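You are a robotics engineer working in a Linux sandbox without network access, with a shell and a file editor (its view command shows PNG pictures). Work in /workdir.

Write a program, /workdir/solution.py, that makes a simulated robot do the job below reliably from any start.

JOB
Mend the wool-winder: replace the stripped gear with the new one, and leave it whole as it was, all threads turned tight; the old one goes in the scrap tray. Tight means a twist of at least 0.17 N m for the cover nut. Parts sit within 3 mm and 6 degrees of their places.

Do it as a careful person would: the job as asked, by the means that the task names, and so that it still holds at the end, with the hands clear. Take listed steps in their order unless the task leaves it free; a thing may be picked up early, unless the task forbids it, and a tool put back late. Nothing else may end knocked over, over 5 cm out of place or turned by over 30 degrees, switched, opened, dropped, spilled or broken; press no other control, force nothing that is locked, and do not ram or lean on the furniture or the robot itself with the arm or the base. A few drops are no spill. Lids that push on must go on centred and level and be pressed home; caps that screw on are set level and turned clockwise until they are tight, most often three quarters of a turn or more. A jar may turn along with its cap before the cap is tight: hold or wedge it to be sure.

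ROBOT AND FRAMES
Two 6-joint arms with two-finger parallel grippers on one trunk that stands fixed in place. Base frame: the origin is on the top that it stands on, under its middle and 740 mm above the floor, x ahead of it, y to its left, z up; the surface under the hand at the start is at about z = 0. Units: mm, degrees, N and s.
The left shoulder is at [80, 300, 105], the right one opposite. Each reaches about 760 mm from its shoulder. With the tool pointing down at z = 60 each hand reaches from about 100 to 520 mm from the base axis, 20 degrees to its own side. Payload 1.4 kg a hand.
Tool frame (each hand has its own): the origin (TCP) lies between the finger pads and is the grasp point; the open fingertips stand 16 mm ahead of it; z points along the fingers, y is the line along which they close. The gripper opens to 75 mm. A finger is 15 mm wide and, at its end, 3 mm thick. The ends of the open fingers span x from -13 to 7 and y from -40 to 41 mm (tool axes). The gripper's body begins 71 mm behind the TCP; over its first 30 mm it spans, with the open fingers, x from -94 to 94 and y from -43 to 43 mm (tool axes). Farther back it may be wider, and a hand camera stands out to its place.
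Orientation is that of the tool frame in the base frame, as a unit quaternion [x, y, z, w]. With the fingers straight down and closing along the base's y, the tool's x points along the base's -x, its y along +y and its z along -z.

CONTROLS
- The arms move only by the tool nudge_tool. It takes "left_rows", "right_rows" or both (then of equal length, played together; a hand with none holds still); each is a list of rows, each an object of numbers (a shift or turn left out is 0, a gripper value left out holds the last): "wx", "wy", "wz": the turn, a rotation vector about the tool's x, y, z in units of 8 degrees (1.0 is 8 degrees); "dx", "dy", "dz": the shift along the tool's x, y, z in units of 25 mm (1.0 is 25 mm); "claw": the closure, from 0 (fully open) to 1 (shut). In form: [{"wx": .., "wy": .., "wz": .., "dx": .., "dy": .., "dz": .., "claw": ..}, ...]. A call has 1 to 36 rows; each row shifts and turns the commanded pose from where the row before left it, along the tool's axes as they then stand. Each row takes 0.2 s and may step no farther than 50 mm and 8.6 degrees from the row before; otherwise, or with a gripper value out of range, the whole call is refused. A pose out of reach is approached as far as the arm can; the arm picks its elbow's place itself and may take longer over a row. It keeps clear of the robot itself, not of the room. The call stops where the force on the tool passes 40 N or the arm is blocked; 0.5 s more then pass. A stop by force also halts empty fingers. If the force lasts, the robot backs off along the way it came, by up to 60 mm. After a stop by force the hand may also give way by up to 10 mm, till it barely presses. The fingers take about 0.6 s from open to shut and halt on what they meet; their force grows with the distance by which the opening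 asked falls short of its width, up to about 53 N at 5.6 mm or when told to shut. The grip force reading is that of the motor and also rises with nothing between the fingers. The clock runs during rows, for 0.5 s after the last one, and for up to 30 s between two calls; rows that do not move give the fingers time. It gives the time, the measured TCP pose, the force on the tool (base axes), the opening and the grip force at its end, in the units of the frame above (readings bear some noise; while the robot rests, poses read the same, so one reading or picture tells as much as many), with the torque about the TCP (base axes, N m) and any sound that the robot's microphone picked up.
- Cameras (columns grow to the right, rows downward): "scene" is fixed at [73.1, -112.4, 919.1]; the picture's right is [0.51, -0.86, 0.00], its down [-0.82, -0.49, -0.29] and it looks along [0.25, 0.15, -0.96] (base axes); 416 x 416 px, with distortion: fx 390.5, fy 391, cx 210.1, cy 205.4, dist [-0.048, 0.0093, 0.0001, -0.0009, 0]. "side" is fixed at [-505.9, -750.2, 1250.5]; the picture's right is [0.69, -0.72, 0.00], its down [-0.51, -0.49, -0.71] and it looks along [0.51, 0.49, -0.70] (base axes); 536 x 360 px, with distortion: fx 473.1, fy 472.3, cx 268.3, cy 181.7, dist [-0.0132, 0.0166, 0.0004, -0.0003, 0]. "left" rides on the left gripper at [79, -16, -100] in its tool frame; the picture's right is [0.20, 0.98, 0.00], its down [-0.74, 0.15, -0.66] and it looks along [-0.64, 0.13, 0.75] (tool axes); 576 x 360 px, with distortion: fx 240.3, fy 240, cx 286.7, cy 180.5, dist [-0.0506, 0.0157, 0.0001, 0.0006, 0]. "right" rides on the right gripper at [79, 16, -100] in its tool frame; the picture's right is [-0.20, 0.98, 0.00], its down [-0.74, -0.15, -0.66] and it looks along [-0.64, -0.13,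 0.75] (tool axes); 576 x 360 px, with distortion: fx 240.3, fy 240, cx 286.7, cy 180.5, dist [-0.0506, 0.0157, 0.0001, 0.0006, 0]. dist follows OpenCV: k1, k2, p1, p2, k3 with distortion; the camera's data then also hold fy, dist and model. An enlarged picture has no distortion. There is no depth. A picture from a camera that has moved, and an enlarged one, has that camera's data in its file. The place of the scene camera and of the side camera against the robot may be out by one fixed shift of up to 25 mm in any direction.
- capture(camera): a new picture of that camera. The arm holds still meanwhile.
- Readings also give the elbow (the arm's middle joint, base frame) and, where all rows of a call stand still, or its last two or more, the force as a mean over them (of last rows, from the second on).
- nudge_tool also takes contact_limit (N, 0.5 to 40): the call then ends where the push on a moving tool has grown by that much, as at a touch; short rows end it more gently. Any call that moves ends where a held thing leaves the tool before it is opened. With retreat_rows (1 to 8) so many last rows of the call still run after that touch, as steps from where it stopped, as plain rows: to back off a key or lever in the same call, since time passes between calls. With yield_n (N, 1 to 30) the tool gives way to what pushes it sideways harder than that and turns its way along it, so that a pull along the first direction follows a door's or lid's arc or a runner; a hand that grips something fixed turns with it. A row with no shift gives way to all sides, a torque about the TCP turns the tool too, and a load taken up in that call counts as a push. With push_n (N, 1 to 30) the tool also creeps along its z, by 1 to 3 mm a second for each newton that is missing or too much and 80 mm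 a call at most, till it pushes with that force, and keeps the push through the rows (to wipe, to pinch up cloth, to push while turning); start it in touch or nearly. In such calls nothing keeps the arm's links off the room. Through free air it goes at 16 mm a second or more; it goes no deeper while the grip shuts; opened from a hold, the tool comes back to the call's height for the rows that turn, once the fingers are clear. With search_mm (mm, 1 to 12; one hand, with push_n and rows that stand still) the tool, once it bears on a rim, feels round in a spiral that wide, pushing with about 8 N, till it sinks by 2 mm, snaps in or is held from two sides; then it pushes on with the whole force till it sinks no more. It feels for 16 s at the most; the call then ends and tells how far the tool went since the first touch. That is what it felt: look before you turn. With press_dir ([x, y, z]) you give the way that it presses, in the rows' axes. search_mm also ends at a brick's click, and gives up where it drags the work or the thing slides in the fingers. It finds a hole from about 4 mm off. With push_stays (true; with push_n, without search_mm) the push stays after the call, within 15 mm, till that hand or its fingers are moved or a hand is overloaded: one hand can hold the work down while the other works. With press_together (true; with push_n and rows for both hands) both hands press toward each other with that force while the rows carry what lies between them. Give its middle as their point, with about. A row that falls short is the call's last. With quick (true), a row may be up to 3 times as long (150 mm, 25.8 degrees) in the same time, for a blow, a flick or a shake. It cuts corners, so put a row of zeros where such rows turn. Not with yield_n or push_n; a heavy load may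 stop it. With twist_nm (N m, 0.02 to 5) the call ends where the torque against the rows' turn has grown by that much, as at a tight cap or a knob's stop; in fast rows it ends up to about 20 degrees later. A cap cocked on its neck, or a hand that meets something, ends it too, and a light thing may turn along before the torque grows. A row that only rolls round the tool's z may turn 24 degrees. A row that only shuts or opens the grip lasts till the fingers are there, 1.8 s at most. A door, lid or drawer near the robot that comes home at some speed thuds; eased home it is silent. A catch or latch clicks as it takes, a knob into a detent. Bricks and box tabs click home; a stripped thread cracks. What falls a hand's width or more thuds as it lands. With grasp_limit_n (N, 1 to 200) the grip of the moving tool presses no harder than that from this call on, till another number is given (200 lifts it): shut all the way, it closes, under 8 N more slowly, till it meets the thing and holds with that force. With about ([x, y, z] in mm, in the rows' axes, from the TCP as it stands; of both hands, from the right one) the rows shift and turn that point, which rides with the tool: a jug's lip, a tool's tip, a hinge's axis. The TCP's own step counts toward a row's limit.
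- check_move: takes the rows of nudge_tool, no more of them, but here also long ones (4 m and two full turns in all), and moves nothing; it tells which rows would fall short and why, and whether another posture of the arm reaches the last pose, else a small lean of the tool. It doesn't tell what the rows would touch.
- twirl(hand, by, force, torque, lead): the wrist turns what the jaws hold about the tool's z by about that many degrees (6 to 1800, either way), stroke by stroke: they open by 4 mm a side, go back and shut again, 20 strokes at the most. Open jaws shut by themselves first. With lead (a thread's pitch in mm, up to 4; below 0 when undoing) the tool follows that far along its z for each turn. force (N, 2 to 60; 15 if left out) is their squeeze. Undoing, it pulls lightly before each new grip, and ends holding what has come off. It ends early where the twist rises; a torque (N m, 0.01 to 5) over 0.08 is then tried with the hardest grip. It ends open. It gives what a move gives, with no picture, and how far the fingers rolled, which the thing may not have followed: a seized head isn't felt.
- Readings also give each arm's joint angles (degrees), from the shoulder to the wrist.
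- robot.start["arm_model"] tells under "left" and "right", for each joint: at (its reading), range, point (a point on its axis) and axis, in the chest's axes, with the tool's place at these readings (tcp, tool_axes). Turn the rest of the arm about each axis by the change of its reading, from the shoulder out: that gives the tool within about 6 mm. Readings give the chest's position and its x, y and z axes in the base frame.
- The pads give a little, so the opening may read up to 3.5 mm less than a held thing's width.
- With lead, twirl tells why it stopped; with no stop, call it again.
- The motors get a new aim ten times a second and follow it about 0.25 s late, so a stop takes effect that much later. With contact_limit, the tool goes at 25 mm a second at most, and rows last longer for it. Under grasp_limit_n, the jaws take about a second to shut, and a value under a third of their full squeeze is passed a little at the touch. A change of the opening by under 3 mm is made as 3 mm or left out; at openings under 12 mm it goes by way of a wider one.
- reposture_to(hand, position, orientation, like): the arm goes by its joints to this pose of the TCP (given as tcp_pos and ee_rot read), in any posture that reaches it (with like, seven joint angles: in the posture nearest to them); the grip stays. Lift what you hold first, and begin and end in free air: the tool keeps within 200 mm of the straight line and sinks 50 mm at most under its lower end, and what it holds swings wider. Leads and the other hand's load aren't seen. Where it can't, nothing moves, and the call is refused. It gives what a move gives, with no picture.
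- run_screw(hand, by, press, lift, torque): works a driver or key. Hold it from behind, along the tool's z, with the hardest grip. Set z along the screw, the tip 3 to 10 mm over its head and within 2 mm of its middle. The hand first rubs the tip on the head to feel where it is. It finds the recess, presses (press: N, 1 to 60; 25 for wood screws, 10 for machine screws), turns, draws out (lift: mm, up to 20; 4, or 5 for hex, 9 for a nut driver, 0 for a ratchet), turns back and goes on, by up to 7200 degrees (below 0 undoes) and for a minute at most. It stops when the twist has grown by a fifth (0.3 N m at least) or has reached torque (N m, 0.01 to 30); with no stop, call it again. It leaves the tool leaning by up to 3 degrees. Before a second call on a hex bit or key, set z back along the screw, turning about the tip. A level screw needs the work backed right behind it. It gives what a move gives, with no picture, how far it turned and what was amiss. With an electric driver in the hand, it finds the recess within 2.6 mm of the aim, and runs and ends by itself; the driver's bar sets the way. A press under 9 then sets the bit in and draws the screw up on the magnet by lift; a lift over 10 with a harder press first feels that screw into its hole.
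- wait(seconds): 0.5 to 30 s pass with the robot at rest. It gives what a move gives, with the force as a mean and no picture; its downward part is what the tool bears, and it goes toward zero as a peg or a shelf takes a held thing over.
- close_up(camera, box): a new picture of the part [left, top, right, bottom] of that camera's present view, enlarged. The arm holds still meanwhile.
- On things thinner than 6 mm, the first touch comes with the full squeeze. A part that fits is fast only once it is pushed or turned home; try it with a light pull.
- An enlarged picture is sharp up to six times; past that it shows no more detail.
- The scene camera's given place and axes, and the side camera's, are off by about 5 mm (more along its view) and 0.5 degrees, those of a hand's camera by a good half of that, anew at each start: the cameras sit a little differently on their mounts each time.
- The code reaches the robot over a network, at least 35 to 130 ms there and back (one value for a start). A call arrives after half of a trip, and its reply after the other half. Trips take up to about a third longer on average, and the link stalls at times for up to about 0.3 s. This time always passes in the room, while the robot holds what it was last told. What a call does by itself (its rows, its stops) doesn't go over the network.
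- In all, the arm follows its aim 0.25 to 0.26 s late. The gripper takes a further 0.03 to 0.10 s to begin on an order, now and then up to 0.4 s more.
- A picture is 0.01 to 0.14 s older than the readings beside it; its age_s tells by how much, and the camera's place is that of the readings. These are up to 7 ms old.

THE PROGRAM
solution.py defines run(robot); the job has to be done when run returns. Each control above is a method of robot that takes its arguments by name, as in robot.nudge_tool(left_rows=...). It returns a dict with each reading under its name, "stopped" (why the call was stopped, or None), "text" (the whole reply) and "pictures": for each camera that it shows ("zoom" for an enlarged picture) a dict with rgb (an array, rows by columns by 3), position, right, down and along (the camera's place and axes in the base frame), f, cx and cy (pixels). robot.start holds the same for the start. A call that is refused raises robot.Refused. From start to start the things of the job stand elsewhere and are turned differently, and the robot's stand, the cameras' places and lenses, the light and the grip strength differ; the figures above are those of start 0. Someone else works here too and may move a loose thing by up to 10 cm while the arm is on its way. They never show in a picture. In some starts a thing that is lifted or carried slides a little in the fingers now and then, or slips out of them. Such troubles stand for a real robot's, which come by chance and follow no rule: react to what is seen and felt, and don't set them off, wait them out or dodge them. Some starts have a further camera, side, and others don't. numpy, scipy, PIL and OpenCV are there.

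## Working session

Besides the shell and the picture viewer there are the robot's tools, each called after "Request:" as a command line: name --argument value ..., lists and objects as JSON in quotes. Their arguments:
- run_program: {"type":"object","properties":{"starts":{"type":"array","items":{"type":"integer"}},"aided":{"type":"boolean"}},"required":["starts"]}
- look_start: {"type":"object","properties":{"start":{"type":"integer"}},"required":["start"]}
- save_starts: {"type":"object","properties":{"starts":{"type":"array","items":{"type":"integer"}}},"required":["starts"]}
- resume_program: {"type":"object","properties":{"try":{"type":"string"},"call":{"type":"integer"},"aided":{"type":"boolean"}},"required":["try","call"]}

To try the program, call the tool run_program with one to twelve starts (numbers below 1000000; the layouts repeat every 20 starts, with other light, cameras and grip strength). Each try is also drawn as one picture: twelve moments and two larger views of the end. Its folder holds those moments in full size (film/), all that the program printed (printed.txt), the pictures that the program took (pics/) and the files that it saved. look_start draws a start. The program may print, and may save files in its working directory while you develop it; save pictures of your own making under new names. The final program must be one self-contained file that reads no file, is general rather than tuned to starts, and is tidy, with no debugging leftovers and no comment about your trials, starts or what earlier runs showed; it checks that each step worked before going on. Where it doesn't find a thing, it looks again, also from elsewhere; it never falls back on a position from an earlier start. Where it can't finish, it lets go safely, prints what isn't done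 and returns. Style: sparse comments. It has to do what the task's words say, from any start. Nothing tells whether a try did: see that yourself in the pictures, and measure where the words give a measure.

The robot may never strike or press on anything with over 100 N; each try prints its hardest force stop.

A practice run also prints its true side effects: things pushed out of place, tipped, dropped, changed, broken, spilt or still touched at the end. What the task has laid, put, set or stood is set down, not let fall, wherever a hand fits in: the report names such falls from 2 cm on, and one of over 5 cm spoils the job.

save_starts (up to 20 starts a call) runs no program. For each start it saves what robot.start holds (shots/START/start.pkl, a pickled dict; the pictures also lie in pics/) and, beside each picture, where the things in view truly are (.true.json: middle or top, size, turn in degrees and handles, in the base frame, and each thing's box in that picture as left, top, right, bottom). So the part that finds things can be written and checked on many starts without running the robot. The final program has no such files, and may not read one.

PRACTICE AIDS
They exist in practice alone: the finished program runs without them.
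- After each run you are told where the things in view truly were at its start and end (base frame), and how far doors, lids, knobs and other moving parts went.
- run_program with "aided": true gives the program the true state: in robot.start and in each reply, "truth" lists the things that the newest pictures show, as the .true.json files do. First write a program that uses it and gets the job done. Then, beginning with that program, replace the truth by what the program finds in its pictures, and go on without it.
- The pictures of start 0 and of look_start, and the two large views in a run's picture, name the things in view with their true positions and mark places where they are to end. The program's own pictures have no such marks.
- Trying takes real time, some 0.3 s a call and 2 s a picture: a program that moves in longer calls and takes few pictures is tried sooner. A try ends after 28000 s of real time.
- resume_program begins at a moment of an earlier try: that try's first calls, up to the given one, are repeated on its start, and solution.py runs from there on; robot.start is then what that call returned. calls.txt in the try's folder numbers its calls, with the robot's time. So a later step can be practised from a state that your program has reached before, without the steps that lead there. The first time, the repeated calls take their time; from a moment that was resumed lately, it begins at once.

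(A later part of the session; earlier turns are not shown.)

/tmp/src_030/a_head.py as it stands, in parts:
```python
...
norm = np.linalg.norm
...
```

```bash
cd /workdir; cat > /tmp/moves.py <<'E'
import pickle,glob,sys,numpy as np
np.set_printoptions(precision=0,suppress=True)
for f in sorted(sum([glob.glob('/workdir/runs/%s*/log.pkl'%a) for a in sys.argv[1:]],[])):
    L=[]
    with open(f,'rb') as h:
        while True:
            try: L.append(pickle.load(h))
            except Exception: break
    last={}; tcp={}; W={}
    for l in L:
        r=l['rep']
        if 'left_tcp_pos' in r: cur=(np.array(r['left_tcp_pos']),np.array(r['right_tcp_pos']),r['left_grasp_force'],r['right_grasp_force'])
        tcp[l['n']]=cur
        for t in r.get('truth') or []:
            if 'centre' not in t or 'board' in t['name'] or 'leaflet' in t['name']: continue
            k=t.get('id') or t['name']; c=np.array(t['centre'])
            if t['name']=='cover nut':
                k=min([('nut0'),('nut1')],key=lambda k: np.linalg.norm(last[k][1]-c) if k in last else 20)
            if k in last:
                n0,c0,y0=last[k]; d=np.linalg.norm(c-c0)
                if d>8 and abs(c[2]-c0[2])<7:
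                    held=any(np.linalg.norm((tcp[n][i]-c0)[:2])<25 and tcp[n][2+i]>5 and tcp[n][i][2]<c0[2]+45 for n in range(n0,l['n']+1) if n in tcp for i in (0,1))
                    if not held and d<110: print(f.split('/')[-2],t['name'],'calls',n0,l['n'],'moved %.0f'%d,c0,'->',c,'yaw %.0f'%(t['yaw']-y0),'tcp rel before',min((tcp[n0][i]-c0 for i in (0,1)),key=np.linalg.norm),'after',min((tcp[l['n']][i]-c0 for i in (0,1)),key=np.linalg.norm))
            last[k]=(l['n'],c,t['yaw'])
E
python3 /tmp/moves.py 015 018 019 020 037 | cut -c1-190
```

```text
015_start27 cover nut calls 468 469 moved 76 [376. 193.  15.] -> [300. 187.  15.] yaw -1 tcp rel before [ 20.  39. 120.] after [-2. -4. 38.]
015_start30 hand wheel calls 574 575 moved 82 [392. 331.  25.] -> [356. 257.  25.] yaw 4 tcp rel before [-87.  43. 107.] after [-72. -13.  31.]
015_start31 hand wheel calls 910 911 moved 53 [323. 387.  19.] -> [292. 430.  19.] yaw 2 tcp rel before [-33. -10. 109.] after [ 1.  1. 42.]
015_start35 cover nut calls 327 328 moved 8 [111. 380.  13.] -> [112. 388.  12.] yaw -5 tcp rel before [  91. -115.   59.] after [ 101. -125.   64.]
015_start39 cover nut calls 461 461 moved 110 [414. 185.  15.] -> [426.  76.  15.] yaw 45 tcp rel before [  10. -111.   12.] after [  10. -111.   12.]
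015_start39 cover nut calls 462 462 moved 110 [414. 185.  15.] -> [427.  76.  15.] yaw 45 tcp rel before [  11. -113.   13.] after [  11. -113.   13.]
015_start39 cover nut calls 462 463 moved 110 [427.  76.  15.] -> [414. 185.  15.] yaw -45 tcp rel before [-2. -4. 13.] after [-2. -4. 38.]
015_start39 cover nut calls 463 463 moved 110 [414. 185.  15.] -> [427.  76.  15.] yaw 45 tcp rel before [  11. -113.   38.] after [  11. -113.   38.]
015_start39 cover nut calls 463 464 moved 110 [427.  76.  15.] -> [414. 185.  15.] yaw -45 tcp rel before [-2. -4. 38.] after [-2. -4. 38.]
015_start39 cover nut calls 464 464 moved 110 [414. 185.  15.] -> [427.  76.  15.] yaw 45 tcp rel before [  11. -113.   38.] after [  11. -113.   38.]
015_start39 cover nut calls 464 465 moved 110 [427.  76.  15.] -> [414. 185.  15.] yaw -45 tcp rel before [-2. -4. 38.] after [-2. -4. 38.]
015_start39 cover nut calls 465 465 moved 110 [414. 185.  15.] -> [427.  76.  15.] yaw 45 tcp rel before [  11. -113.   38.] after [  11. -113.   38.]
015_start39 cover nut calls 465 466 moved 110 [427.  76.  15.] -> [414. 185.  15.] yaw -45 tcp rel before [-2. -4. 38.] after [-2. -4. 38.]
015_start39 cover nut calls 466 466 moved 110 [414. 185.  15.] -> [427.  76.  15.] yaw 45 tcp rel before [  11. -113.   38.] after [  11. -113.   38.]
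015_start39 cover nut calls 466 467 moved 110 [427.  76.  15.] -> [414. 185.  15.] yaw -45 tcp rel before [-2. -4. 38.] after [-97. -35.  74.]
015_start39 cover nut calls 467 467 moved 110 [414. 185.  15.] -> [427.  76.  15.] yaw 45 tcp rel before [ -84. -144.   74.] after [ -84. -144.   74.]
015_start39 cover nut calls 467 468 moved 110 [427.  76.  15.] -> [414. 185.  15.] yaw -45 tcp rel before [-97. -35.  74.] after [-97. -35.  74.]
015_start39 cover nut calls 468 468 moved 110 [414. 185.  15.] -> [427.  76.  15.] yaw 45 tcp rel before [ -84. -144.   74.] after [ -84. -144.   74.]
015_start39 cover nut calls 468 469 moved 110 [427.  76.  15.] -> [414. 185.  15.] yaw -45 tcp rel before [-97. -35.  74.] after [-97. -35.  74.]
015_start39 cover nut calls 469 469 moved 110 [414. 185.  15.] -> [427.  76.  15.] yaw 45 tcp rel before [ -84. -144.   74.] after [ -84. -144.   74.]
015_start39 cover nut calls 469 470 moved 110 [427.  76.  15.] -> [414. 185.  15.] yaw -45 tcp rel before [-97. -35.  74.] after [-97. -35.  74.]
015_start39 cover nut calls 470 470 moved 110 [414. 185.  15.] -> [427.  76.  15.] yaw 45 tcp rel before [ -84. -144.   74.] after [ -84. -144.   74.]
015_start39 cover nut calls 470 471 moved 110 [427.  76.  15.] -> [414. 185.  15.] yaw -45 tcp rel before [-97. -35.  74.] after [-97. -35.  74.]
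015_start39 cover nut calls 471 471 moved 110 [414. 185.  15.] -> [427.  76.  15.] yaw 45 tcp rel before [ -84. -144.   74.] after [ -84. -144.   74.]
015_start39 cover nut calls 471 472 moved 110 [427.  76.  15.] -> [414. 185.  15.] yaw -45 tcp rel before [-97. -35.  74.] after [-97. -36.  70.]
015_start39 cover nut calls 472 472 moved 110 [414. 185.  15.] -> [427.  76.  15.] yaw 45 tcp rel before [ -84. -145.   70.] after [ -84. -145.   70.]
015_start39 cover nut calls 472 473 moved 110 [427.  76.  15.] -> [414. 185.  15.] yaw -45 tcp rel before [-97. -36.  70.] after [-96. -38.  48.]
015_start39 cover nut calls 473 473 moved 110 [414. 185.  15.] -> [427.  76.  15.] yaw 45 tcp rel before [ -83. -147.   48.] after [ -83. -147.   48.]
015_start39 cover nut calls 473 474 moved 110 [427.  76.  15.] -> [414. 185.  15.] yaw -45 tcp rel before [-96. -38.  48.] after [-97. -39.  47.]
015_start39 cover nut calls 474 474 moved 110 [414. 185.  15.] -> [427.  76.  15.] yaw 45 tcp rel before [ -84. -148.   47.] after [ -84. -148.   47.]
015_start39 cover nut calls 474 475 moved 110 [427.  76.  15.] -> [414. 185.  15.] yaw -45 tcp rel before [-97. -39.  47.] after [-97. -36.  49.]
015_start39 cover nut calls 475 475 moved 110 [414. 185.  15.] -> [427.  76.  15.] yaw 45 tcp rel before [ -84. -145.   49.] after [ -84. -145.   49.]
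015_start39 cover nut calls 475 476 moved 110 [427.  76.  15.] -> [414. 185.  15.] yaw -45 tcp rel before [-97. -36.  49.] after [-97. -36.  48.]
015_start39 cover nut calls 476 476 moved 110 [414. 185.  15.] -> [427.  76.  15.] yaw 45 tcp rel before [ -84. -146.   48.] after [ -84. -146.   48.]
015_start39 cover nut calls 476 477 moved 110 [427.  76.  15.] -> [414. 185.  15.] yaw -45 tcp rel before [-97. -36.  48.] after [-96. -37.  47.]
015_start39 cover nut calls 477 477 moved 110 [414. 185.  15.] -> [427.  76.  15.] yaw 45 tcp rel before [ -83. -146.   47.] after [ -83. -146.   47.]
015_start39 cover nut calls 477 478 moved 110 [427.  76.  15.] -> [414. 185.  15.] yaw -45 tcp rel before [-96. -37.  47.] after [-96. -38.  48.]
015_start39 cover nut calls 478 478 moved 110 [414. 185.  15.] -> [427.  76.  15.] yaw 45 tcp rel before [ -83. -146.   48.] after [ -83. -146.   48.]
015_start39 cover nut calls 478 479 moved 110 [427.  76.  15.] -> [414. 185.  15.] yaw -45 tcp rel before [-96. -38.  48.] after [-94. -37.  69.]
015_start39 cover nut calls 479 479 moved 110 [414. 185.  15.] -> [427.  76.  15.] yaw 45 tcp rel before [ -81. -146.   69.] after [ -81. -146.   69.]
015_start39 cover nut calls 479 480 moved 110 [427.  76.  15.] -> [414. 185.  15.] yaw -45 tcp rel before [-94. -37.  69.] after [-94. -37.  69.]
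015_start39 cover nut calls 480 480 moved 110 [414. 185.  15.] -> [427.  76.  15.] yaw 45 tcp rel before [ -81. -146.   69.] after [ -81. -146.   69.]
015_start39 cover nut calls 480 481 moved 110 [427.  76.  15.] -> [414. 185.  15.] yaw -45 tcp rel before [-94. -37.  69.] after [-94. -37.  69.]
015_start39 cover nut calls 481 481 moved 110 [414. 185.  15.] -> [427.  76.  15.] yaw 45 tcp rel before [ -81. -146.   69.] after [ -81. -146.   69.]
015_start39 cover nut calls 481 482 moved 110 [427.  76.  15.] -> [414. 185.  15.] yaw -45 tcp rel before [-94. -37.  69.] after [-94. -37.  69.]
015_start39 cover nut calls 482 482 moved 110 [414. 185.  15.] -> [427.  76.  15.] yaw 45 tcp rel before [ -81. -146.   69.] after [ -81. -146.   69.]
015_start39 cover nut calls 482 483 moved 110 [427.  76.  15.] -> [414. 185.  15.] yaw -45 tcp rel before [-94. -37.  69.] after [-173.   31.   34.]
015_start39 cover nut calls 483 483 moved 110 [414. 185.  15.] -> [427.  76.  15.] yaw 45 tcp rel before [-160.  -78.   34.] after [-160.  -78.   34.]
015_start39 cover nut calls 483 484 moved 110 [427.  76.  15.] -> [414. 185.  15.] yaw -45 tcp rel before [-173.   31.   34.] after [-173.   31.   34.]
015_start39 cover nut calls 484 484 moved 110 [414. 185.  15.] -> [427.  76.  15.] yaw 45 tcp rel before [-160.  -78.   34.] after [-160.  -78.   34.]
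015_start39 cover nut calls 484 485 moved 110 [427.  76.  15.] -> [414. 185.  15.] yaw -45 tcp rel before [-173.   31.   34.] after [-173.   31.   34.]
015_start39 cover nut calls 485 485 moved 110 [414. 185.  15.] -> [427.  76.  15.] yaw 45 tcp rel before [-160.  -78.   34.] after [-160.  -78.   34.]
015_start39 cover nut calls 485 486 moved 110 [427.  76.  15.] -> [414. 185.  15.] yaw -45 tcp rel before [-173.   31.   34.] after [-173.   31.   34.]
015_start39 cover nut calls 486 486 moved 110 [414. 185.  15.] -> [427.  76.  15.] yaw 45 tcp rel before [-160.  -78.   34.] after [-160.  -78.   34.]
015_start39 cover nut calls 486 487 moved 110 [427.  76.  15.] -> [414. 185.  15.] yaw -45 tcp rel before [-173.   31.   34.] after [-171.   33.   26.]
015_start39 cover nut calls 487 487 moved 110 [414. 185.  15.] -> [427.  76.  15.] yaw 45 tcp rel before [-158.  -76.   26.] after [-158.  -76.   26.]
015_start39 cover nut calls 487 488 moved 110 [427.  76.  15.] -> [414. 185.  15.] yaw -45 tcp rel before [-171.   33.   26.] after [-170.   32.   15.]
015_start39 cover nut calls 488 488 moved 110 [414. 185.  15.] -> [427.  76.  15.] yaw 45 tcp rel before [-157.  -77.   15.] after [-157.  -77.   15.]
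015_start39 cover nut calls 488 489 moved 110 [427.  76.  15.] -> [414. 185.  15.] yaw -45 tcp rel before [-170.   32.   15.] after [-171.   33.   14.]
015_start39 cover nut calls 489 489 moved 110 [414. 185.  15.] -> [427.  76.  15.] yaw 45 tcp rel before [-158.  -76.   14.] after [-158.  -76.   14.]
015_start39 cover nut calls 489 490 moved 110 [427.  76.  15.] -> [414. 185.  15.] yaw -45 tcp rel before [-171.   33.   14.] after [-171.   33.   40.]
015_start39 cover nut calls 490 490 moved 110 [414. 185.  15.] -> [427.  76.  15.] yaw 45 tcp rel before [-158.  -76.   40.] after [-158.  -76.   40.]
015_start39 cover nut calls 490 491 moved 110 [427.  76.  15.] -> [414. 185.  15.] yaw -45 tcp rel before [-171.   33.   40.] after [-171.   33.   40.]
015_start39 cover nut calls 491 491 moved 110 [414. 185.  15.] -> [427.  76.  15.] yaw 45 tcp rel before [-158.  -76.   40.] after [-158.  -76.   40.]
015_start39 cover nut calls 491 492 moved 110 [427.  76.  15.] -> [414. 185.  15.] yaw -45 tcp rel before [-171.   33.   40.] after [-171.   33.   40.]
015_start39 cover nut calls 492 492 moved 110 [414. 185.  15.] -> [427.  76.  15.] yaw 45 tcp rel before [-158.  -76.   40.] after [-158.  -76.   40.]
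015_start39 cover nut calls 492 493 moved 110 [427.  76.  15.] -> [414. 185.  15.] yaw -45 tcp rel before [-171.   33.   40.] after [-171.   33.   40.]
015_start39 cover nut calls 493 493 moved 110 [414. 185.  15.] -> [427.  76.  15.] yaw 45 tcp rel before [-158.  -76.   40.] after [-158.  -76.   40.]
015_start39 cover nut calls 493 494 moved 110 [427.  76.  15.] -> [414. 185.  15.] yaw -45 tcp rel before [-171.   33.   40.] after [-171.   33.   40.]
015_start39 cover nut calls 494 494 moved 110 [414. 185.  15.] -> [427.  76.  15.] yaw 45 tcp rel before [-158.  -76.   40.] after [-158.  -76.   40.]
015_start39 cover nut calls 494 495 moved 110 [427.  76.  15.] -> [414. 185.  15.] yaw -45 tcp rel before [-171.   33.   40.] after [-171.   33.   40.]
015_start39 cover nut calls 495 495 moved 110 [414. 185.  15.] -> [427.  76.  15.] yaw 45 tcp rel before [-158.  -76.   40.] after [-158.  -76.   40.]
015_start39 cover nut calls 495 496 moved 110 [427.  76.  15.] -> [414. 185.  15.] yaw -45 tcp rel before [-171.   33.   40.] after [-97. -44.  61.]
015_start39 cover nut calls 496 496 moved 110 [414. 185.  15.] -> [427.  76.  15.] yaw 45 tcp rel before [ -84. -153.   61.] after [ -84. -153.   61.]
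015_start39 cover nut calls 496 497 moved 110 [427.  76.  15.] -> [414. 185.  15.] yaw -45 tcp rel before [-97. -44.  61.] after [-97. -44.  61.]
015_start39 cover nut calls 497 497 moved 110 [414. 185.  15.] -> [427.  76.  15.] yaw 45 tcp rel before [ -84. -153.   61.] after [ -84. -153.   61.]
015_start39 cover nut calls 497 498 moved 110 [427.  76.  15.] -> [414. 185.  15.] yaw -45 tcp rel before [-97. -44.  61.] after [-97. -44.  61.]
015_start39 cover nut calls 498 498 moved 110 [414. 185.  15.] -> [427.  76.  15.] yaw 45 tcp rel before [ -84. -153.   61.] after [ -84. -153.   61.]
015_start39 cover nut calls 498 499 moved 110 [427.  76.  15.] -> [414. 185.  15.] yaw -45 tcp rel before [-97. -44.  61.] after [-97. -44.  61.]
015_start39 cover nut calls 499 499 moved 110 [414. 185.  15.] -> [427.  76.  15.] yaw 45 tcp rel before [ -84. -153.   61.] after [ -84. -153.   61.]
015_start39 cover nut calls 499 500 moved 110 [427.  76.  15.] -> [414. 185.  15.] yaw -45 tcp rel before [-97. -44.  61.] after [-99. -44.  50.]
015_start39 cover nut calls 500 500 moved 110 [414. 185.  15.] -> [427.  76.  15.] yaw 45 tcp rel before [ -86. -152.   50.] after [ -86. -152.   50.]
015_start39 cover nut calls 500 501 moved 110 [427.  76.  15.] -> [414. 185.  15.] yaw -45 tcp rel before [-99. -44.  50.] after [-97. -42.  31.]
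015_start39 cover nut calls 501 501 moved 110 [414. 185.  15.] -> [427.  76.  15.] yaw 45 tcp rel before [ -84. -152.   31.] after [ -84. -152.   31.]
015_start39 cover nut calls 501 502 moved 110 [427.  76.  15.] -> [414. 185.  15.] yaw -45 tcp rel before [-97. -42.  31.] after [-98. -44.  30.]
015_start39 cover nut calls 502 502 moved 110 [414. 185.  15.] -> [427.  76.  15.] yaw 45 tcp rel before [ -85. -153.   30.] after [ -85. -153.   30.]
015_start39 cover nut calls 502 503 moved 110 [427.  76.  15.] -> [414. 185.  15.] yaw -45 tcp rel before [-98. -44.  30.] after [-98. -45.  32.]
015_start39 cover nut calls 503 503 moved 110 [414. 185.  15.] -> [427.  76.  15.] yaw 45 tcp rel before [ -85. -154.   32.] after [ -85. -154.   32.]
015_start39 cover nut calls 503 504 moved 110 [427.  76.  15.] -> [414. 185.  15.] yaw -45 tcp rel before [-98. -45.  32.] after [-98. -45.  31.]
015_start39 cover nut calls 504 504 moved 110 [414. 185.  15.] -> [427.  76.  15.] yaw 45 tcp rel before [ -85. -154.   31.] after [ -85. -154.   31.]
015_start39 cover nut calls 504 505 moved 110 [427.  76.  15.] -> [414. 185.  15.] yaw -45 tcp rel before [-98. -45.  31.] after [-99. -44.  32.]
015_start39 cover nut calls 505 505 moved 110 [414. 185.  15.] -> [427.  76.  15.] yaw 45 tcp rel before [ -86. -153.   32.] after [ -86. -153.   32.]
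015_start39 cover nut calls 505 506 moved 110 [427.  76.  15.] -> [414. 185.  15.] yaw -45 tcp rel before [-99. -44.  32.] after [-98. -44.  32.]
015_start39 cover nut calls 506 506 moved 110 [414. 185.  15.] -> [427.  76.  15.] yaw 45 tcp rel before [ -85. -153.   32.] after [ -85. -153.   32.]
015_start39 cover nut calls 506 507 moved 110 [427.  76.  15.] -> [414. 185.  15.] yaw -45 tcp rel before [-98. -44.  32.] after [-98. -44.  55.]
015_start39 cover nut calls 507 507 moved 110 [414. 185.  15.] -> [427.  76.  15.] yaw 45 tcp rel before [ -85. -152.   55.] after [ -85. -152.   55.]
015_start39 cover nut calls 507 508 moved 110 [427.  76.  15.] -> [414. 185.  15.] yaw -45 tcp rel before [-98. -44.  55.] after [-98. -44.  55.]
015_start39 cover nut calls 508 508 moved 110 [414. 185.  15.] -> [427.  76.  15.] yaw 45 tcp rel before [ -85. -152.   55.] after [ -85. -152.   55.]
015_start39 cover nut calls 508 509 moved 110 [427.  76.  15.] -> [414. 185.  15.] yaw -45 tcp rel before [-98. -44.  55.] after [-199. -169.   41.]
015_start39 cover nut calls 509 509 moved 110 [414. 185.  15.] -> [427.  76.  15.] yaw 45 tcp rel before [-186. -278.   41.] after [-186. -278.   41.]
015_start39 cover nut calls 509 510 moved 110 [427.  76.  15.] -> [414. 185.  15.] yaw -45 tcp rel before [-199. -169.   41.] after [-199. -169.   41.]
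< truncated lines 102-8837 >
... cover nut calls 573 574 moved 72 [399. 134.  15.] -> [385. 205.  15.] yaw -205 tcp rel before [-176.  -12.   31.] after [-176.  -12.   31.]
037_start88 cover nut calls 574 574 moved 72 [385. 205.  15.] -> [399. 134.  15.] yaw 205 tcp rel before [-162.  -83.   31.] after [-162.  -83.   31.]
037_start88 cover nut calls 574 575 moved 72 [399. 134.  15.] -> [385. 205.  15.] yaw -205 tcp rel before [-176.  -12.   31.] after [-176.  -12.   31.]
037_start88 cover nut calls 575 575 moved 72 [385. 205.  15.] -> [399. 134.  15.] yaw 205 tcp rel before [-162.  -83.   31.] after [-162.  -83.   31.]
037_start88 cover nut calls 575 576 moved 72 [399. 134.  15.] -> [385. 205.  15.] yaw -205 tcp rel before [-176.  -12.   31.] after [-176.  -12.   31.]
037_start88 cover nut calls 576 576 moved 72 [385. 205.  15.] -> [399. 134.  15.] yaw 205 tcp rel before [-162.  -83.   31.] after [-162.  -83.   31.]
037_start88 cover nut calls 576 577 moved 72 [399. 134.  15.] -> [385. 205.  15.] yaw -205 tcp rel before [-176.  -12.   31.] after [-87.  -6.  78.]
037_start88 cover nut calls 577 577 moved 72 [385. 205.  15.] -> [399. 134.  15.] yaw 205 tcp rel before [-73. -77.  78.] after [-73. -77.  78.]
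037_start88 cover nut calls 577 578 moved 72 [399. 134.  15.] -> [385. 205.  15.] yaw -205 tcp rel before [-87.  -6.  78.] after [-87.  -7.  78.]
037_start88 cover nut calls 578 578 moved 72 [385. 205.  15.] -> [399. 134.  15.] yaw 205 tcp rel before [-73. -78.  78.] after [-73. -78.  78.]
037_start88 cover nut calls 578 579 moved 72 [399. 134.  15.] -> [385. 205.  15.] yaw -205 tcp rel before [-87.  -7.  78.] after [-88.  -6.  77.]
037_start88 cover nut calls 579 579 moved 72 [385. 205.  15.] -> [399. 134.  15.] yaw 205 tcp rel before [-74. -78.  77.] after [-74. -78.  77.]
037_start88 cover nut calls 579 580 moved 72 [399. 134.  15.] -> [385. 205.  15.] yaw -205 tcp rel before [-88.  -6.  77.] after [-88.  -7.  78.]
037_start88 cover nut calls 580 580 moved 72 [385. 205.  15.] -> [399. 134.  15.] yaw 205 tcp rel before [-74. -78.  78.] after [-74. -78.  78.]
037_start88 cover nut calls 580 581 moved 72 [399. 134.  15.] -> [385. 205.  15.] yaw -205 tcp rel before [-88.  -7.  78.] after [-87.  -7.  77.]
037_start88 cover nut calls 581 581 moved 72 [385. 205.  15.] -> [399. 134.  15.] yaw 205 tcp rel before [-73. -78.  77.] after [-73. -78.  77.]
037_start88 cover nut calls 581 582 moved 72 [399. 134.  15.] -> [385. 205.  15.] yaw -205 tcp rel before [-87.  -7.  77.] after [-87.  -7.  77.]
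037_start88 cover nut calls 582 582 moved 72 [385. 205.  15.] -> [399. 134.  15.] yaw 205 tcp rel before [-73. -78.  77.] after [-73. -78.  77.]
037_start88 cover nut calls 582 583 moved 72 [399. 134.  15.] -> [385. 205.  15.] yaw -205 tcp rel before [-87.  -7.  77.] after [-87.  -7.  77.]
037_start88 cover nut calls 583 583 moved 72 [385. 205.  15.] -> [399. 134.  15.] yaw 205 tcp rel before [-73. -78.  77.] after [-73. -78.  77.]
037_start88 cover nut calls 583 584 moved 72 [399. 134.  15.] -> [385. 205.  15.] yaw -205 tcp rel before [-87.  -7.  77.] after [-87.  -7.  77.]
037_start88 cover nut calls 584 584 moved 72 [385. 205.  15.] -> [399. 134.  15.] yaw 205 tcp rel before [-73. -78.  77.] after [-73. -78.  77.]
037_start88 cover nut calls 584 585 moved 72 [399. 134.  15.] -> [385. 205.  15.] yaw -205 tcp rel before [-87.  -7.  77.] after [-87.  -7.  77.]
037_start88 cover nut calls 585 585 moved 72 [385. 205.  15.] -> [399. 134.  15.] yaw 205 tcp rel before [-73. -78.  77.] after [-73. -78.  77.]
037_start88 cover nut calls 585 586 moved 72 [399. 134.  15.] -> [385. 205.  15.] yaw -205 tcp rel before [-87.  -7.  77.] after [-87.  -7.  77.]
037_start88 cover nut calls 586 586 moved 72 [385. 205.  15.] -> [399. 134.  15.] yaw 205 tcp rel before [-73. -78.  77.] after [-73. -78.  77.]
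037_start88 cover nut calls 586 587 moved 72 [399. 134.  15.] -> [385. 205.  15.] yaw -205 tcp rel before [-87.  -7.  77.] after [-87.  -7.  77.]
037_start88 cover nut calls 587 587 moved 72 [385. 205.  15.] -> [399. 134.  15.] yaw 205 tcp rel before [-73. -78.  77.] after [-73. -78.  77.]
037_start88 cover nut calls 587 588 moved 72 [399. 134.  15.] -> [385. 205.  15.] yaw -205 tcp rel before [-87.  -7.  77.] after [-87.  -7.  77.]
037_start88 cover nut calls 588 588 moved 72 [385. 205.  15.] -> [399. 134.  15.] yaw 205 tcp rel before [-73. -78.  77.] after [-73. -78.  77.]
037_start88 cover nut calls 588 589 moved 72 [399. 134.  15.] -> [385. 205.  15.] yaw -205 tcp rel before [-87.  -7.  77.] after [-87.  -7.  68.]
037_start88 cover nut calls 589 589 moved 72 [385. 205.  15.] -> [399. 134.  15.] yaw 205 tcp rel before [-73. -78.  68.] after [-73. -78.  68.]
037_start88 cover nut calls 589 590 moved 72 [399. 134.  15.] -> [385. 205.  15.] yaw -205 tcp rel before [-87.  -7.  68.] after [-88.  -8.  67.]
037_start88 cover nut calls 590 590 moved 72 [385. 205.  15.] -> [399. 134.  15.] yaw 205 tcp rel before [-74. -79.  67.] after [-74. -79.  67.]
037_start88 cover nut calls 590 591 moved 72 [399. 134.  15.] -> [385. 205.  15.] yaw -205 tcp rel before [-88.  -8.  67.] after [-86.  -9.  67.]
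037_start88 cover nut calls 591 591 moved 72 [385. 205.  15.] -> [399. 134.  15.] yaw 205 tcp rel before [-72. -80.  67.] after [-72. -80.  67.]
037_start88 cover nut calls 591 592 moved 72 [399. 134.  15.] -> [385. 205.  15.] yaw -205 tcp rel before [-86.  -9.  67.] after [-87.  -9.  67.]
037_start88 cover nut calls 592 592 moved 72 [385. 205.  15.] -> [399. 134.  15.] yaw 205 tcp rel before [-73. -80.  67.] after [-73. -80.  67.]
037_start88 cover nut calls 592 593 moved 72 [399. 134.  15.] -> [385. 205.  15.] yaw -205 tcp rel before [-87.  -9.  67.] after [-87.  -9.  67.]
037_start88 cover nut calls 593 593 moved 72 [385. 205.  15.] -> [399. 134.  15.] yaw 205 tcp rel before [-73. -80.  67.] after [-73. -80.  67.]
037_start88 cover nut calls 593 594 moved 72 [399. 134.  15.] -> [385. 205.  15.] yaw -205 tcp rel before [-87.  -9.  67.] after [-87.  -9.  67.]
037_start88 cover nut calls 594 594 moved 72 [385. 205.  15.] -> [399. 134.  15.] yaw 205 tcp rel before [-73. -80.  67.] after [-73. -80.  67.]
037_start88 cover nut calls 594 595 moved 72 [399. 134.  15.] -> [385. 205.  15.] yaw -205 tcp rel before [-87.  -9.  67.] after [-87.  -9.  67.]
037_start88 cover nut calls 595 595 moved 72 [385. 205.  15.] -> [399. 134.  15.] yaw 205 tcp rel before [-73. -80.  67.] after [-73. -80.  67.]
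037_start88 cover nut calls 595 596 moved 72 [399. 134.  15.] -> [385. 205.  15.] yaw -205 tcp rel before [-87.  -9.  67.] after [-87.  -9.  67.]
037_start88 cover nut calls 596 596 moved 72 [385. 205.  15.] -> [399. 134.  15.] yaw 205 tcp rel before [-73. -80.  67.] after [-73. -80.  67.]
037_start88 cover nut calls 596 597 moved 72 [399. 134.  15.] -> [385. 205.  15.] yaw -205 tcp rel before [-87.  -9.  67.] after [-87.  -9.  67.]
037_start88 cover nut calls 597 597 moved 72 [385. 205.  15.] -> [399. 134.  15.] yaw 205 tcp rel before [-73. -80.  67.] after [-73. -80.  67.]
037_start88 cover nut calls 597 598 moved 72 [399. 134.  15.] -> [385. 205.  15.] yaw -205 tcp rel before [-87.  -9.  67.] after [-87.  -9.  67.]
037_start88 cover nut calls 598 598 moved 72 [385. 205.  15.] -> [399. 134.  15.] yaw 205 tcp rel before [-73. -80.  67.] after [-73. -80.  67.]
037_start88 cover nut calls 598 599 moved 72 [399. 134.  15.] -> [385. 205.  15.] yaw -205 tcp rel before [-87.  -9.  67.] after [-87.  -9.  67.]
037_start88 cover nut calls 599 599 moved 72 [385. 205.  15.] -> [399. 134.  15.] yaw 205 tcp rel before [-73. -80.  67.] after [-73. -80.  67.]
037_start88 cover nut calls 599 600 moved 72 [399. 134.  15.] -> [385. 205.  15.] yaw -205 tcp rel before [-87.  -9.  67.] after [-87.  -9.  67.]
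037_start88 cover nut calls 600 600 moved 72 [385. 205.  15.] -> [399. 134.  15.] yaw 205 tcp rel before [-73. -80.  67.] after [-73. -80.  67.]
037_start88 cover nut calls 600 601 moved 72 [399. 134.  15.] -> [385. 205.  15.] yaw -205 tcp rel before [-87.  -9.  67.] after [-87.  -9.  48.]
037_start88 cover nut calls 601 601 moved 72 [385. 205.  15.] -> [399. 134.  15.] yaw 205 tcp rel before [-73. -80.  48.] after [-73. -80.  48.]
037_start88 cover nut calls 601 602 moved 72 [399. 134.  15.] -> [385. 205.  15.] yaw -205 tcp rel before [-87.  -9.  48.] after [-87.  -9.  49.]
037_start88 cover nut calls 602 602 moved 72 [385. 205.  15.] -> [399. 134.  15.] yaw 205 tcp rel before [-73. -80.  49.] after [-73. -80.  49.]
037_start88 cover nut calls 602 603 moved 72 [399. 134.  15.] -> [385. 205.  15.] yaw -205 tcp rel before [-87.  -9.  49.] after [-86.  -9.  74.]
037_start88 cover nut calls 603 603 moved 72 [385. 205.  15.] -> [399. 134.  15.] yaw 205 tcp rel before [-72. -80.  74.] after [-72. -80.  74.]
037_start88 cover nut calls 603 604 moved 72 [399. 134.  15.] -> [385. 205.  15.] yaw -205 tcp rel before [-86.  -9.  74.] after [-86.  -9.  74.]
037_start88 cover nut calls 604 604 moved 72 [385. 205.  15.] -> [399. 134.  15.] yaw 205 tcp rel before [-72. -80.  74.] after [-72. -80.  74.]
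037_start88 cover nut calls 604 605 moved 72 [399. 134.  15.] -> [385. 205.  15.] yaw -205 tcp rel before [-86.  -9.  74.] after [-86.  -9.  74.]
037_start88 cover nut calls 605 605 moved 72 [385. 205.  15.] -> [399. 134.  15.] yaw 205 tcp rel before [-72. -80.  74.] after [-72. -80.  74.]
037_start88 cover nut calls 605 606 moved 72 [399. 134.  15.] -> [385. 205.  15.] yaw -205 tcp rel before [-86.  -9.  74.] after [-86.  -9.  74.]
037_start88 cover nut calls 606 606 moved 72 [385. 205.  15.] -> [399. 134.  15.] yaw 205 tcp rel before [-72. -80.  74.] after [-72. -80.  74.]
037_start88 cover nut calls 606 607 moved 72 [399. 134.  15.] -> [385. 205.  15.] yaw -205 tcp rel before [-86.  -9.  74.] after [-86.  -9.  74.]
037_start88 cover nut calls 607 607 moved 72 [385. 205.  15.] -> [399. 134.  15.] yaw 205 tcp rel before [-72. -80.  74.] after [-72. -80.  74.]
037_start88 cover nut calls 607 608 moved 72 [399. 134.  15.] -> [385. 205.  15.] yaw -205 tcp rel before [-86.  -9.  74.] after [-86.  -9.  74.]
037_start88 cover nut calls 608 608 moved 72 [385. 205.  15.] -> [399. 134.  15.] yaw 205 tcp rel before [-72. -80.  74.] after [-72. -80.  74.]
037_start88 cover nut calls 608 609 moved 72 [399. 134.  15.] -> [385. 205.  15.] yaw -205 tcp rel before [-86.  -9.  74.] after [-86.  -9.  74.]
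037_start88 cover nut calls 609 609 moved 72 [385. 205.  15.] -> [399. 134.  15.] yaw 205 tcp rel before [-72. -80.  74.] after [-72. -80.  74.]
037_start88 cover nut calls 609 610 moved 72 [399. 134.  15.] -> [385. 205.  15.] yaw -205 tcp rel before [-86.  -9.  74.] after [-86.  -9.  74.]
037_start88 cover nut calls 610 610 moved 72 [385. 205.  15.] -> [399. 134.  15.] yaw 205 tcp rel before [-72. -80.  74.] after [-72. -80.  74.]
037_start88 cover nut calls 610 611 moved 72 [399. 134.  15.] -> [385. 205.  15.] yaw -205 tcp rel before [-86.  -9.  74.] after [-86.  -9.  74.]
037_start88 cover nut calls 611 611 moved 72 [385. 205.  15.] -> [399. 134.  15.] yaw 205 tcp rel before [-72. -80.  74.] after [-72. -80.  74.]
037_start88 cover nut calls 611 612 moved 72 [399. 134.  15.] -> [385. 205.  15.] yaw -205 tcp rel before [-86.  -9.  74.] after [-53.  84. 115.]
037_start88 cover nut calls 612 612 moved 72 [385. 205.  15.] -> [399. 134.  15.] yaw 205 tcp rel before [-39.  13. 115.] after [-39.  13. 115.]
037_start88 cover nut calls 612 613 moved 72 [399. 134.  15.] -> [385. 205.  15.] yaw -205 tcp rel before [-53.  84. 115.] after [-53.  84. 115.]
037_start88 cover nut calls 613 613 moved 72 [385. 205.  15.] -> [399. 134.  15.] yaw 205 tcp rel before [-39.  13. 115.] after [-39.  13. 115.]
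037_start88 cover nut calls 613 614 moved 72 [399. 134.  15.] -> [385. 205.  15.] yaw -205 tcp rel before [-53.  84. 115.] after [-53.  84. 115.]
037_start88 cover nut calls 614 614 moved 72 [385. 205.  15.] -> [399. 134.  15.] yaw 205 tcp rel before [-39.  13. 115.] after [-39.  13. 115.]
037_start88 cover nut calls 614 615 moved 72 [399. 134.  15.] -> [385. 205.  15.] yaw -205 tcp rel before [-53.  84. 115.] after [-53.  84. 115.]
037_start88 cover nut calls 615 615 moved 72 [385. 205.  15.] -> [399. 134.  15.] yaw 205 tcp rel before [-39.  13. 115.] after [-39.  13. 115.]
037_start88 cover nut calls 615 616 moved 72 [399. 134.  15.] -> [385. 205.  15.] yaw -205 tcp rel before [-53.  84. 115.] after [-15.  75.  37.]
037_start88 cover nut calls 616 616 moved 72 [385. 205.  15.] -> [399. 134.  15.] yaw 205 tcp rel before [-1.  4. 37.] after [-1.  4. 37.]
037_start88 cover nut calls 616 617 moved 72 [399. 134.  15.] -> [385. 205.  15.] yaw -205 tcp rel before [-15.  75.  37.] after [-15.  75.  37.]
037_start88 cover nut calls 617 617 moved 72 [385. 205.  15.] -> [399. 134.  15.] yaw 205 tcp rel before [-1.  4. 37.] after [-1.  4. 37.]
037_start88 cover nut calls 617 618 moved 72 [399. 134.  15.] -> [385. 205.  15.] yaw -205 tcp rel before [-15.  75.  37.] after [-13.  76.  32.]
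037_start88 cover nut calls 618 618 moved 72 [385. 205.  15.] -> [399. 134.  15.] yaw 205 tcp rel before [ 1.  5. 32.] after [ 1.  5. 32.]
037_start88 cover nut calls 618 619 moved 72 [399. 134.  15.] -> [385. 205.  15.] yaw -205 tcp rel before [-13.  76.  32.] after [-15.  76.  10.]
037_start88 cover nut calls 619 619 moved 72 [385. 205.  15.] -> [399. 134.  15.] yaw 205 tcp rel before [-1.  5. 10.] after [-1.  5. 10.]
037_start88 cover nut calls 619 620 moved 72 [399. 134.  15.] -> [385. 205.  15.] yaw -205 tcp rel before [-15.  76.  10.] after [-15.  75.   9.]
037_start88 cover nut calls 620 620 moved 72 [385. 205.  15.] -> [399. 134.  15.] yaw 205 tcp rel before [-1.  4.  9.] after [-1.  4.  9.]
037_start88 cover nut calls 620 621 moved 72 [399. 134.  15.] -> [385. 205.  15.] yaw -205 tcp rel before [-15.  75.   9.] after [-14.  75.   9.]
037_start88 cover nut calls 621 621 moved 72 [385. 205.  15.] -> [399. 134.  15.] yaw 205 tcp rel before [-0.  4.  9.] after [-0.  4.  9.]
037_start88 cover nut calls 621 622 moved 72 [399. 134.  15.] -> [385. 205.  15.] yaw -205 tcp rel before [-14.  75.   9.] after [-14.  75.  10.]
037_start88 cover nut calls 622 622 moved 72 [385. 205.  15.] -> [399. 134.  15.] yaw 205 tcp rel before [ 0.  4. 10.] after [ 0.  4. 10.]
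037_start88 cover nut calls 622 623 moved 72 [399. 134.  15.] -> [385. 205.  15.] yaw -205 tcp rel before [-14.  75.  10.] after [-14.  75.  10.]
037_start88 cover nut calls 623 623 moved 72 [385. 205.  15.] -> [399. 134.  15.] yaw 205 tcp rel before [ 0.  4. 10.] after [ 0.  4. 10.]
037_start88 cover nut calls 623 624 moved 72 [399. 134.  15.] -> [386. 205.  15.] yaw -205 tcp rel before [-14.  75.  10.] after [-13.  75.  11.]
037_start89 new gear calls 517 518 moved 73 [275. -42.  15.] -> [348. -49.  15.] yaw 1 tcp rel before [-20.  37. 115.] after [ 1.  2. 48.]
037_start90 winding cone calls 734 735 moved 54 [206.  65.  44.] -> [216. 118.  44.] yaw 2 tcp rel before [ 40. 153.  48.] after [58. -9. 89.]
```

```bash
cd /workdir; ls; ls src; wc -l src/*; cat build.sh; diff -r src /tmp/src_030 && echo same
```

```text
build.sh
exp
mont.py
pics
runs
shots
show.sh
solution.py
src
start0
a_head.py
b_shapes.py
c_model.py
d_fit.py
d_marks.py
d_outline.py
e_arm.py
f_hand.py
g_bench.py
h_handling.py
h_seeking.py
i_job.py
    74 src/a_head.py
   163 src/b_shapes.py
    64 src/c_model.py
   218 src/d_fit.py
    12 src/d_marks.py
    70 src/d_outline.py
   129 src/e_arm.py
   217 src/f_hand.py
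   220 src/g_bench.py
   328 src/h_handling.py
   252 src/h_seeking.py
   396 src/i_job.py
  2143 total
#!/bin/bash
# build.sh            -> final solution.py ;  build.sh exp/x.py -> dev build
cd /workdir
if [ -z "$1" ]; then cat src/[a-z]_*.py | grep -Ev '^\s*(say|record|checkpoint|tell|keep_fit|keep_sheets)\(' | python3 -c "import sys; print(sys.stdin.read().rstrip())" > solution.py
else cat src/[a-z]_*.py exp/harness.py "$@" > solution.py; fi
python3 -m py_compile solution.py && rm -rf __pycache__
same
```

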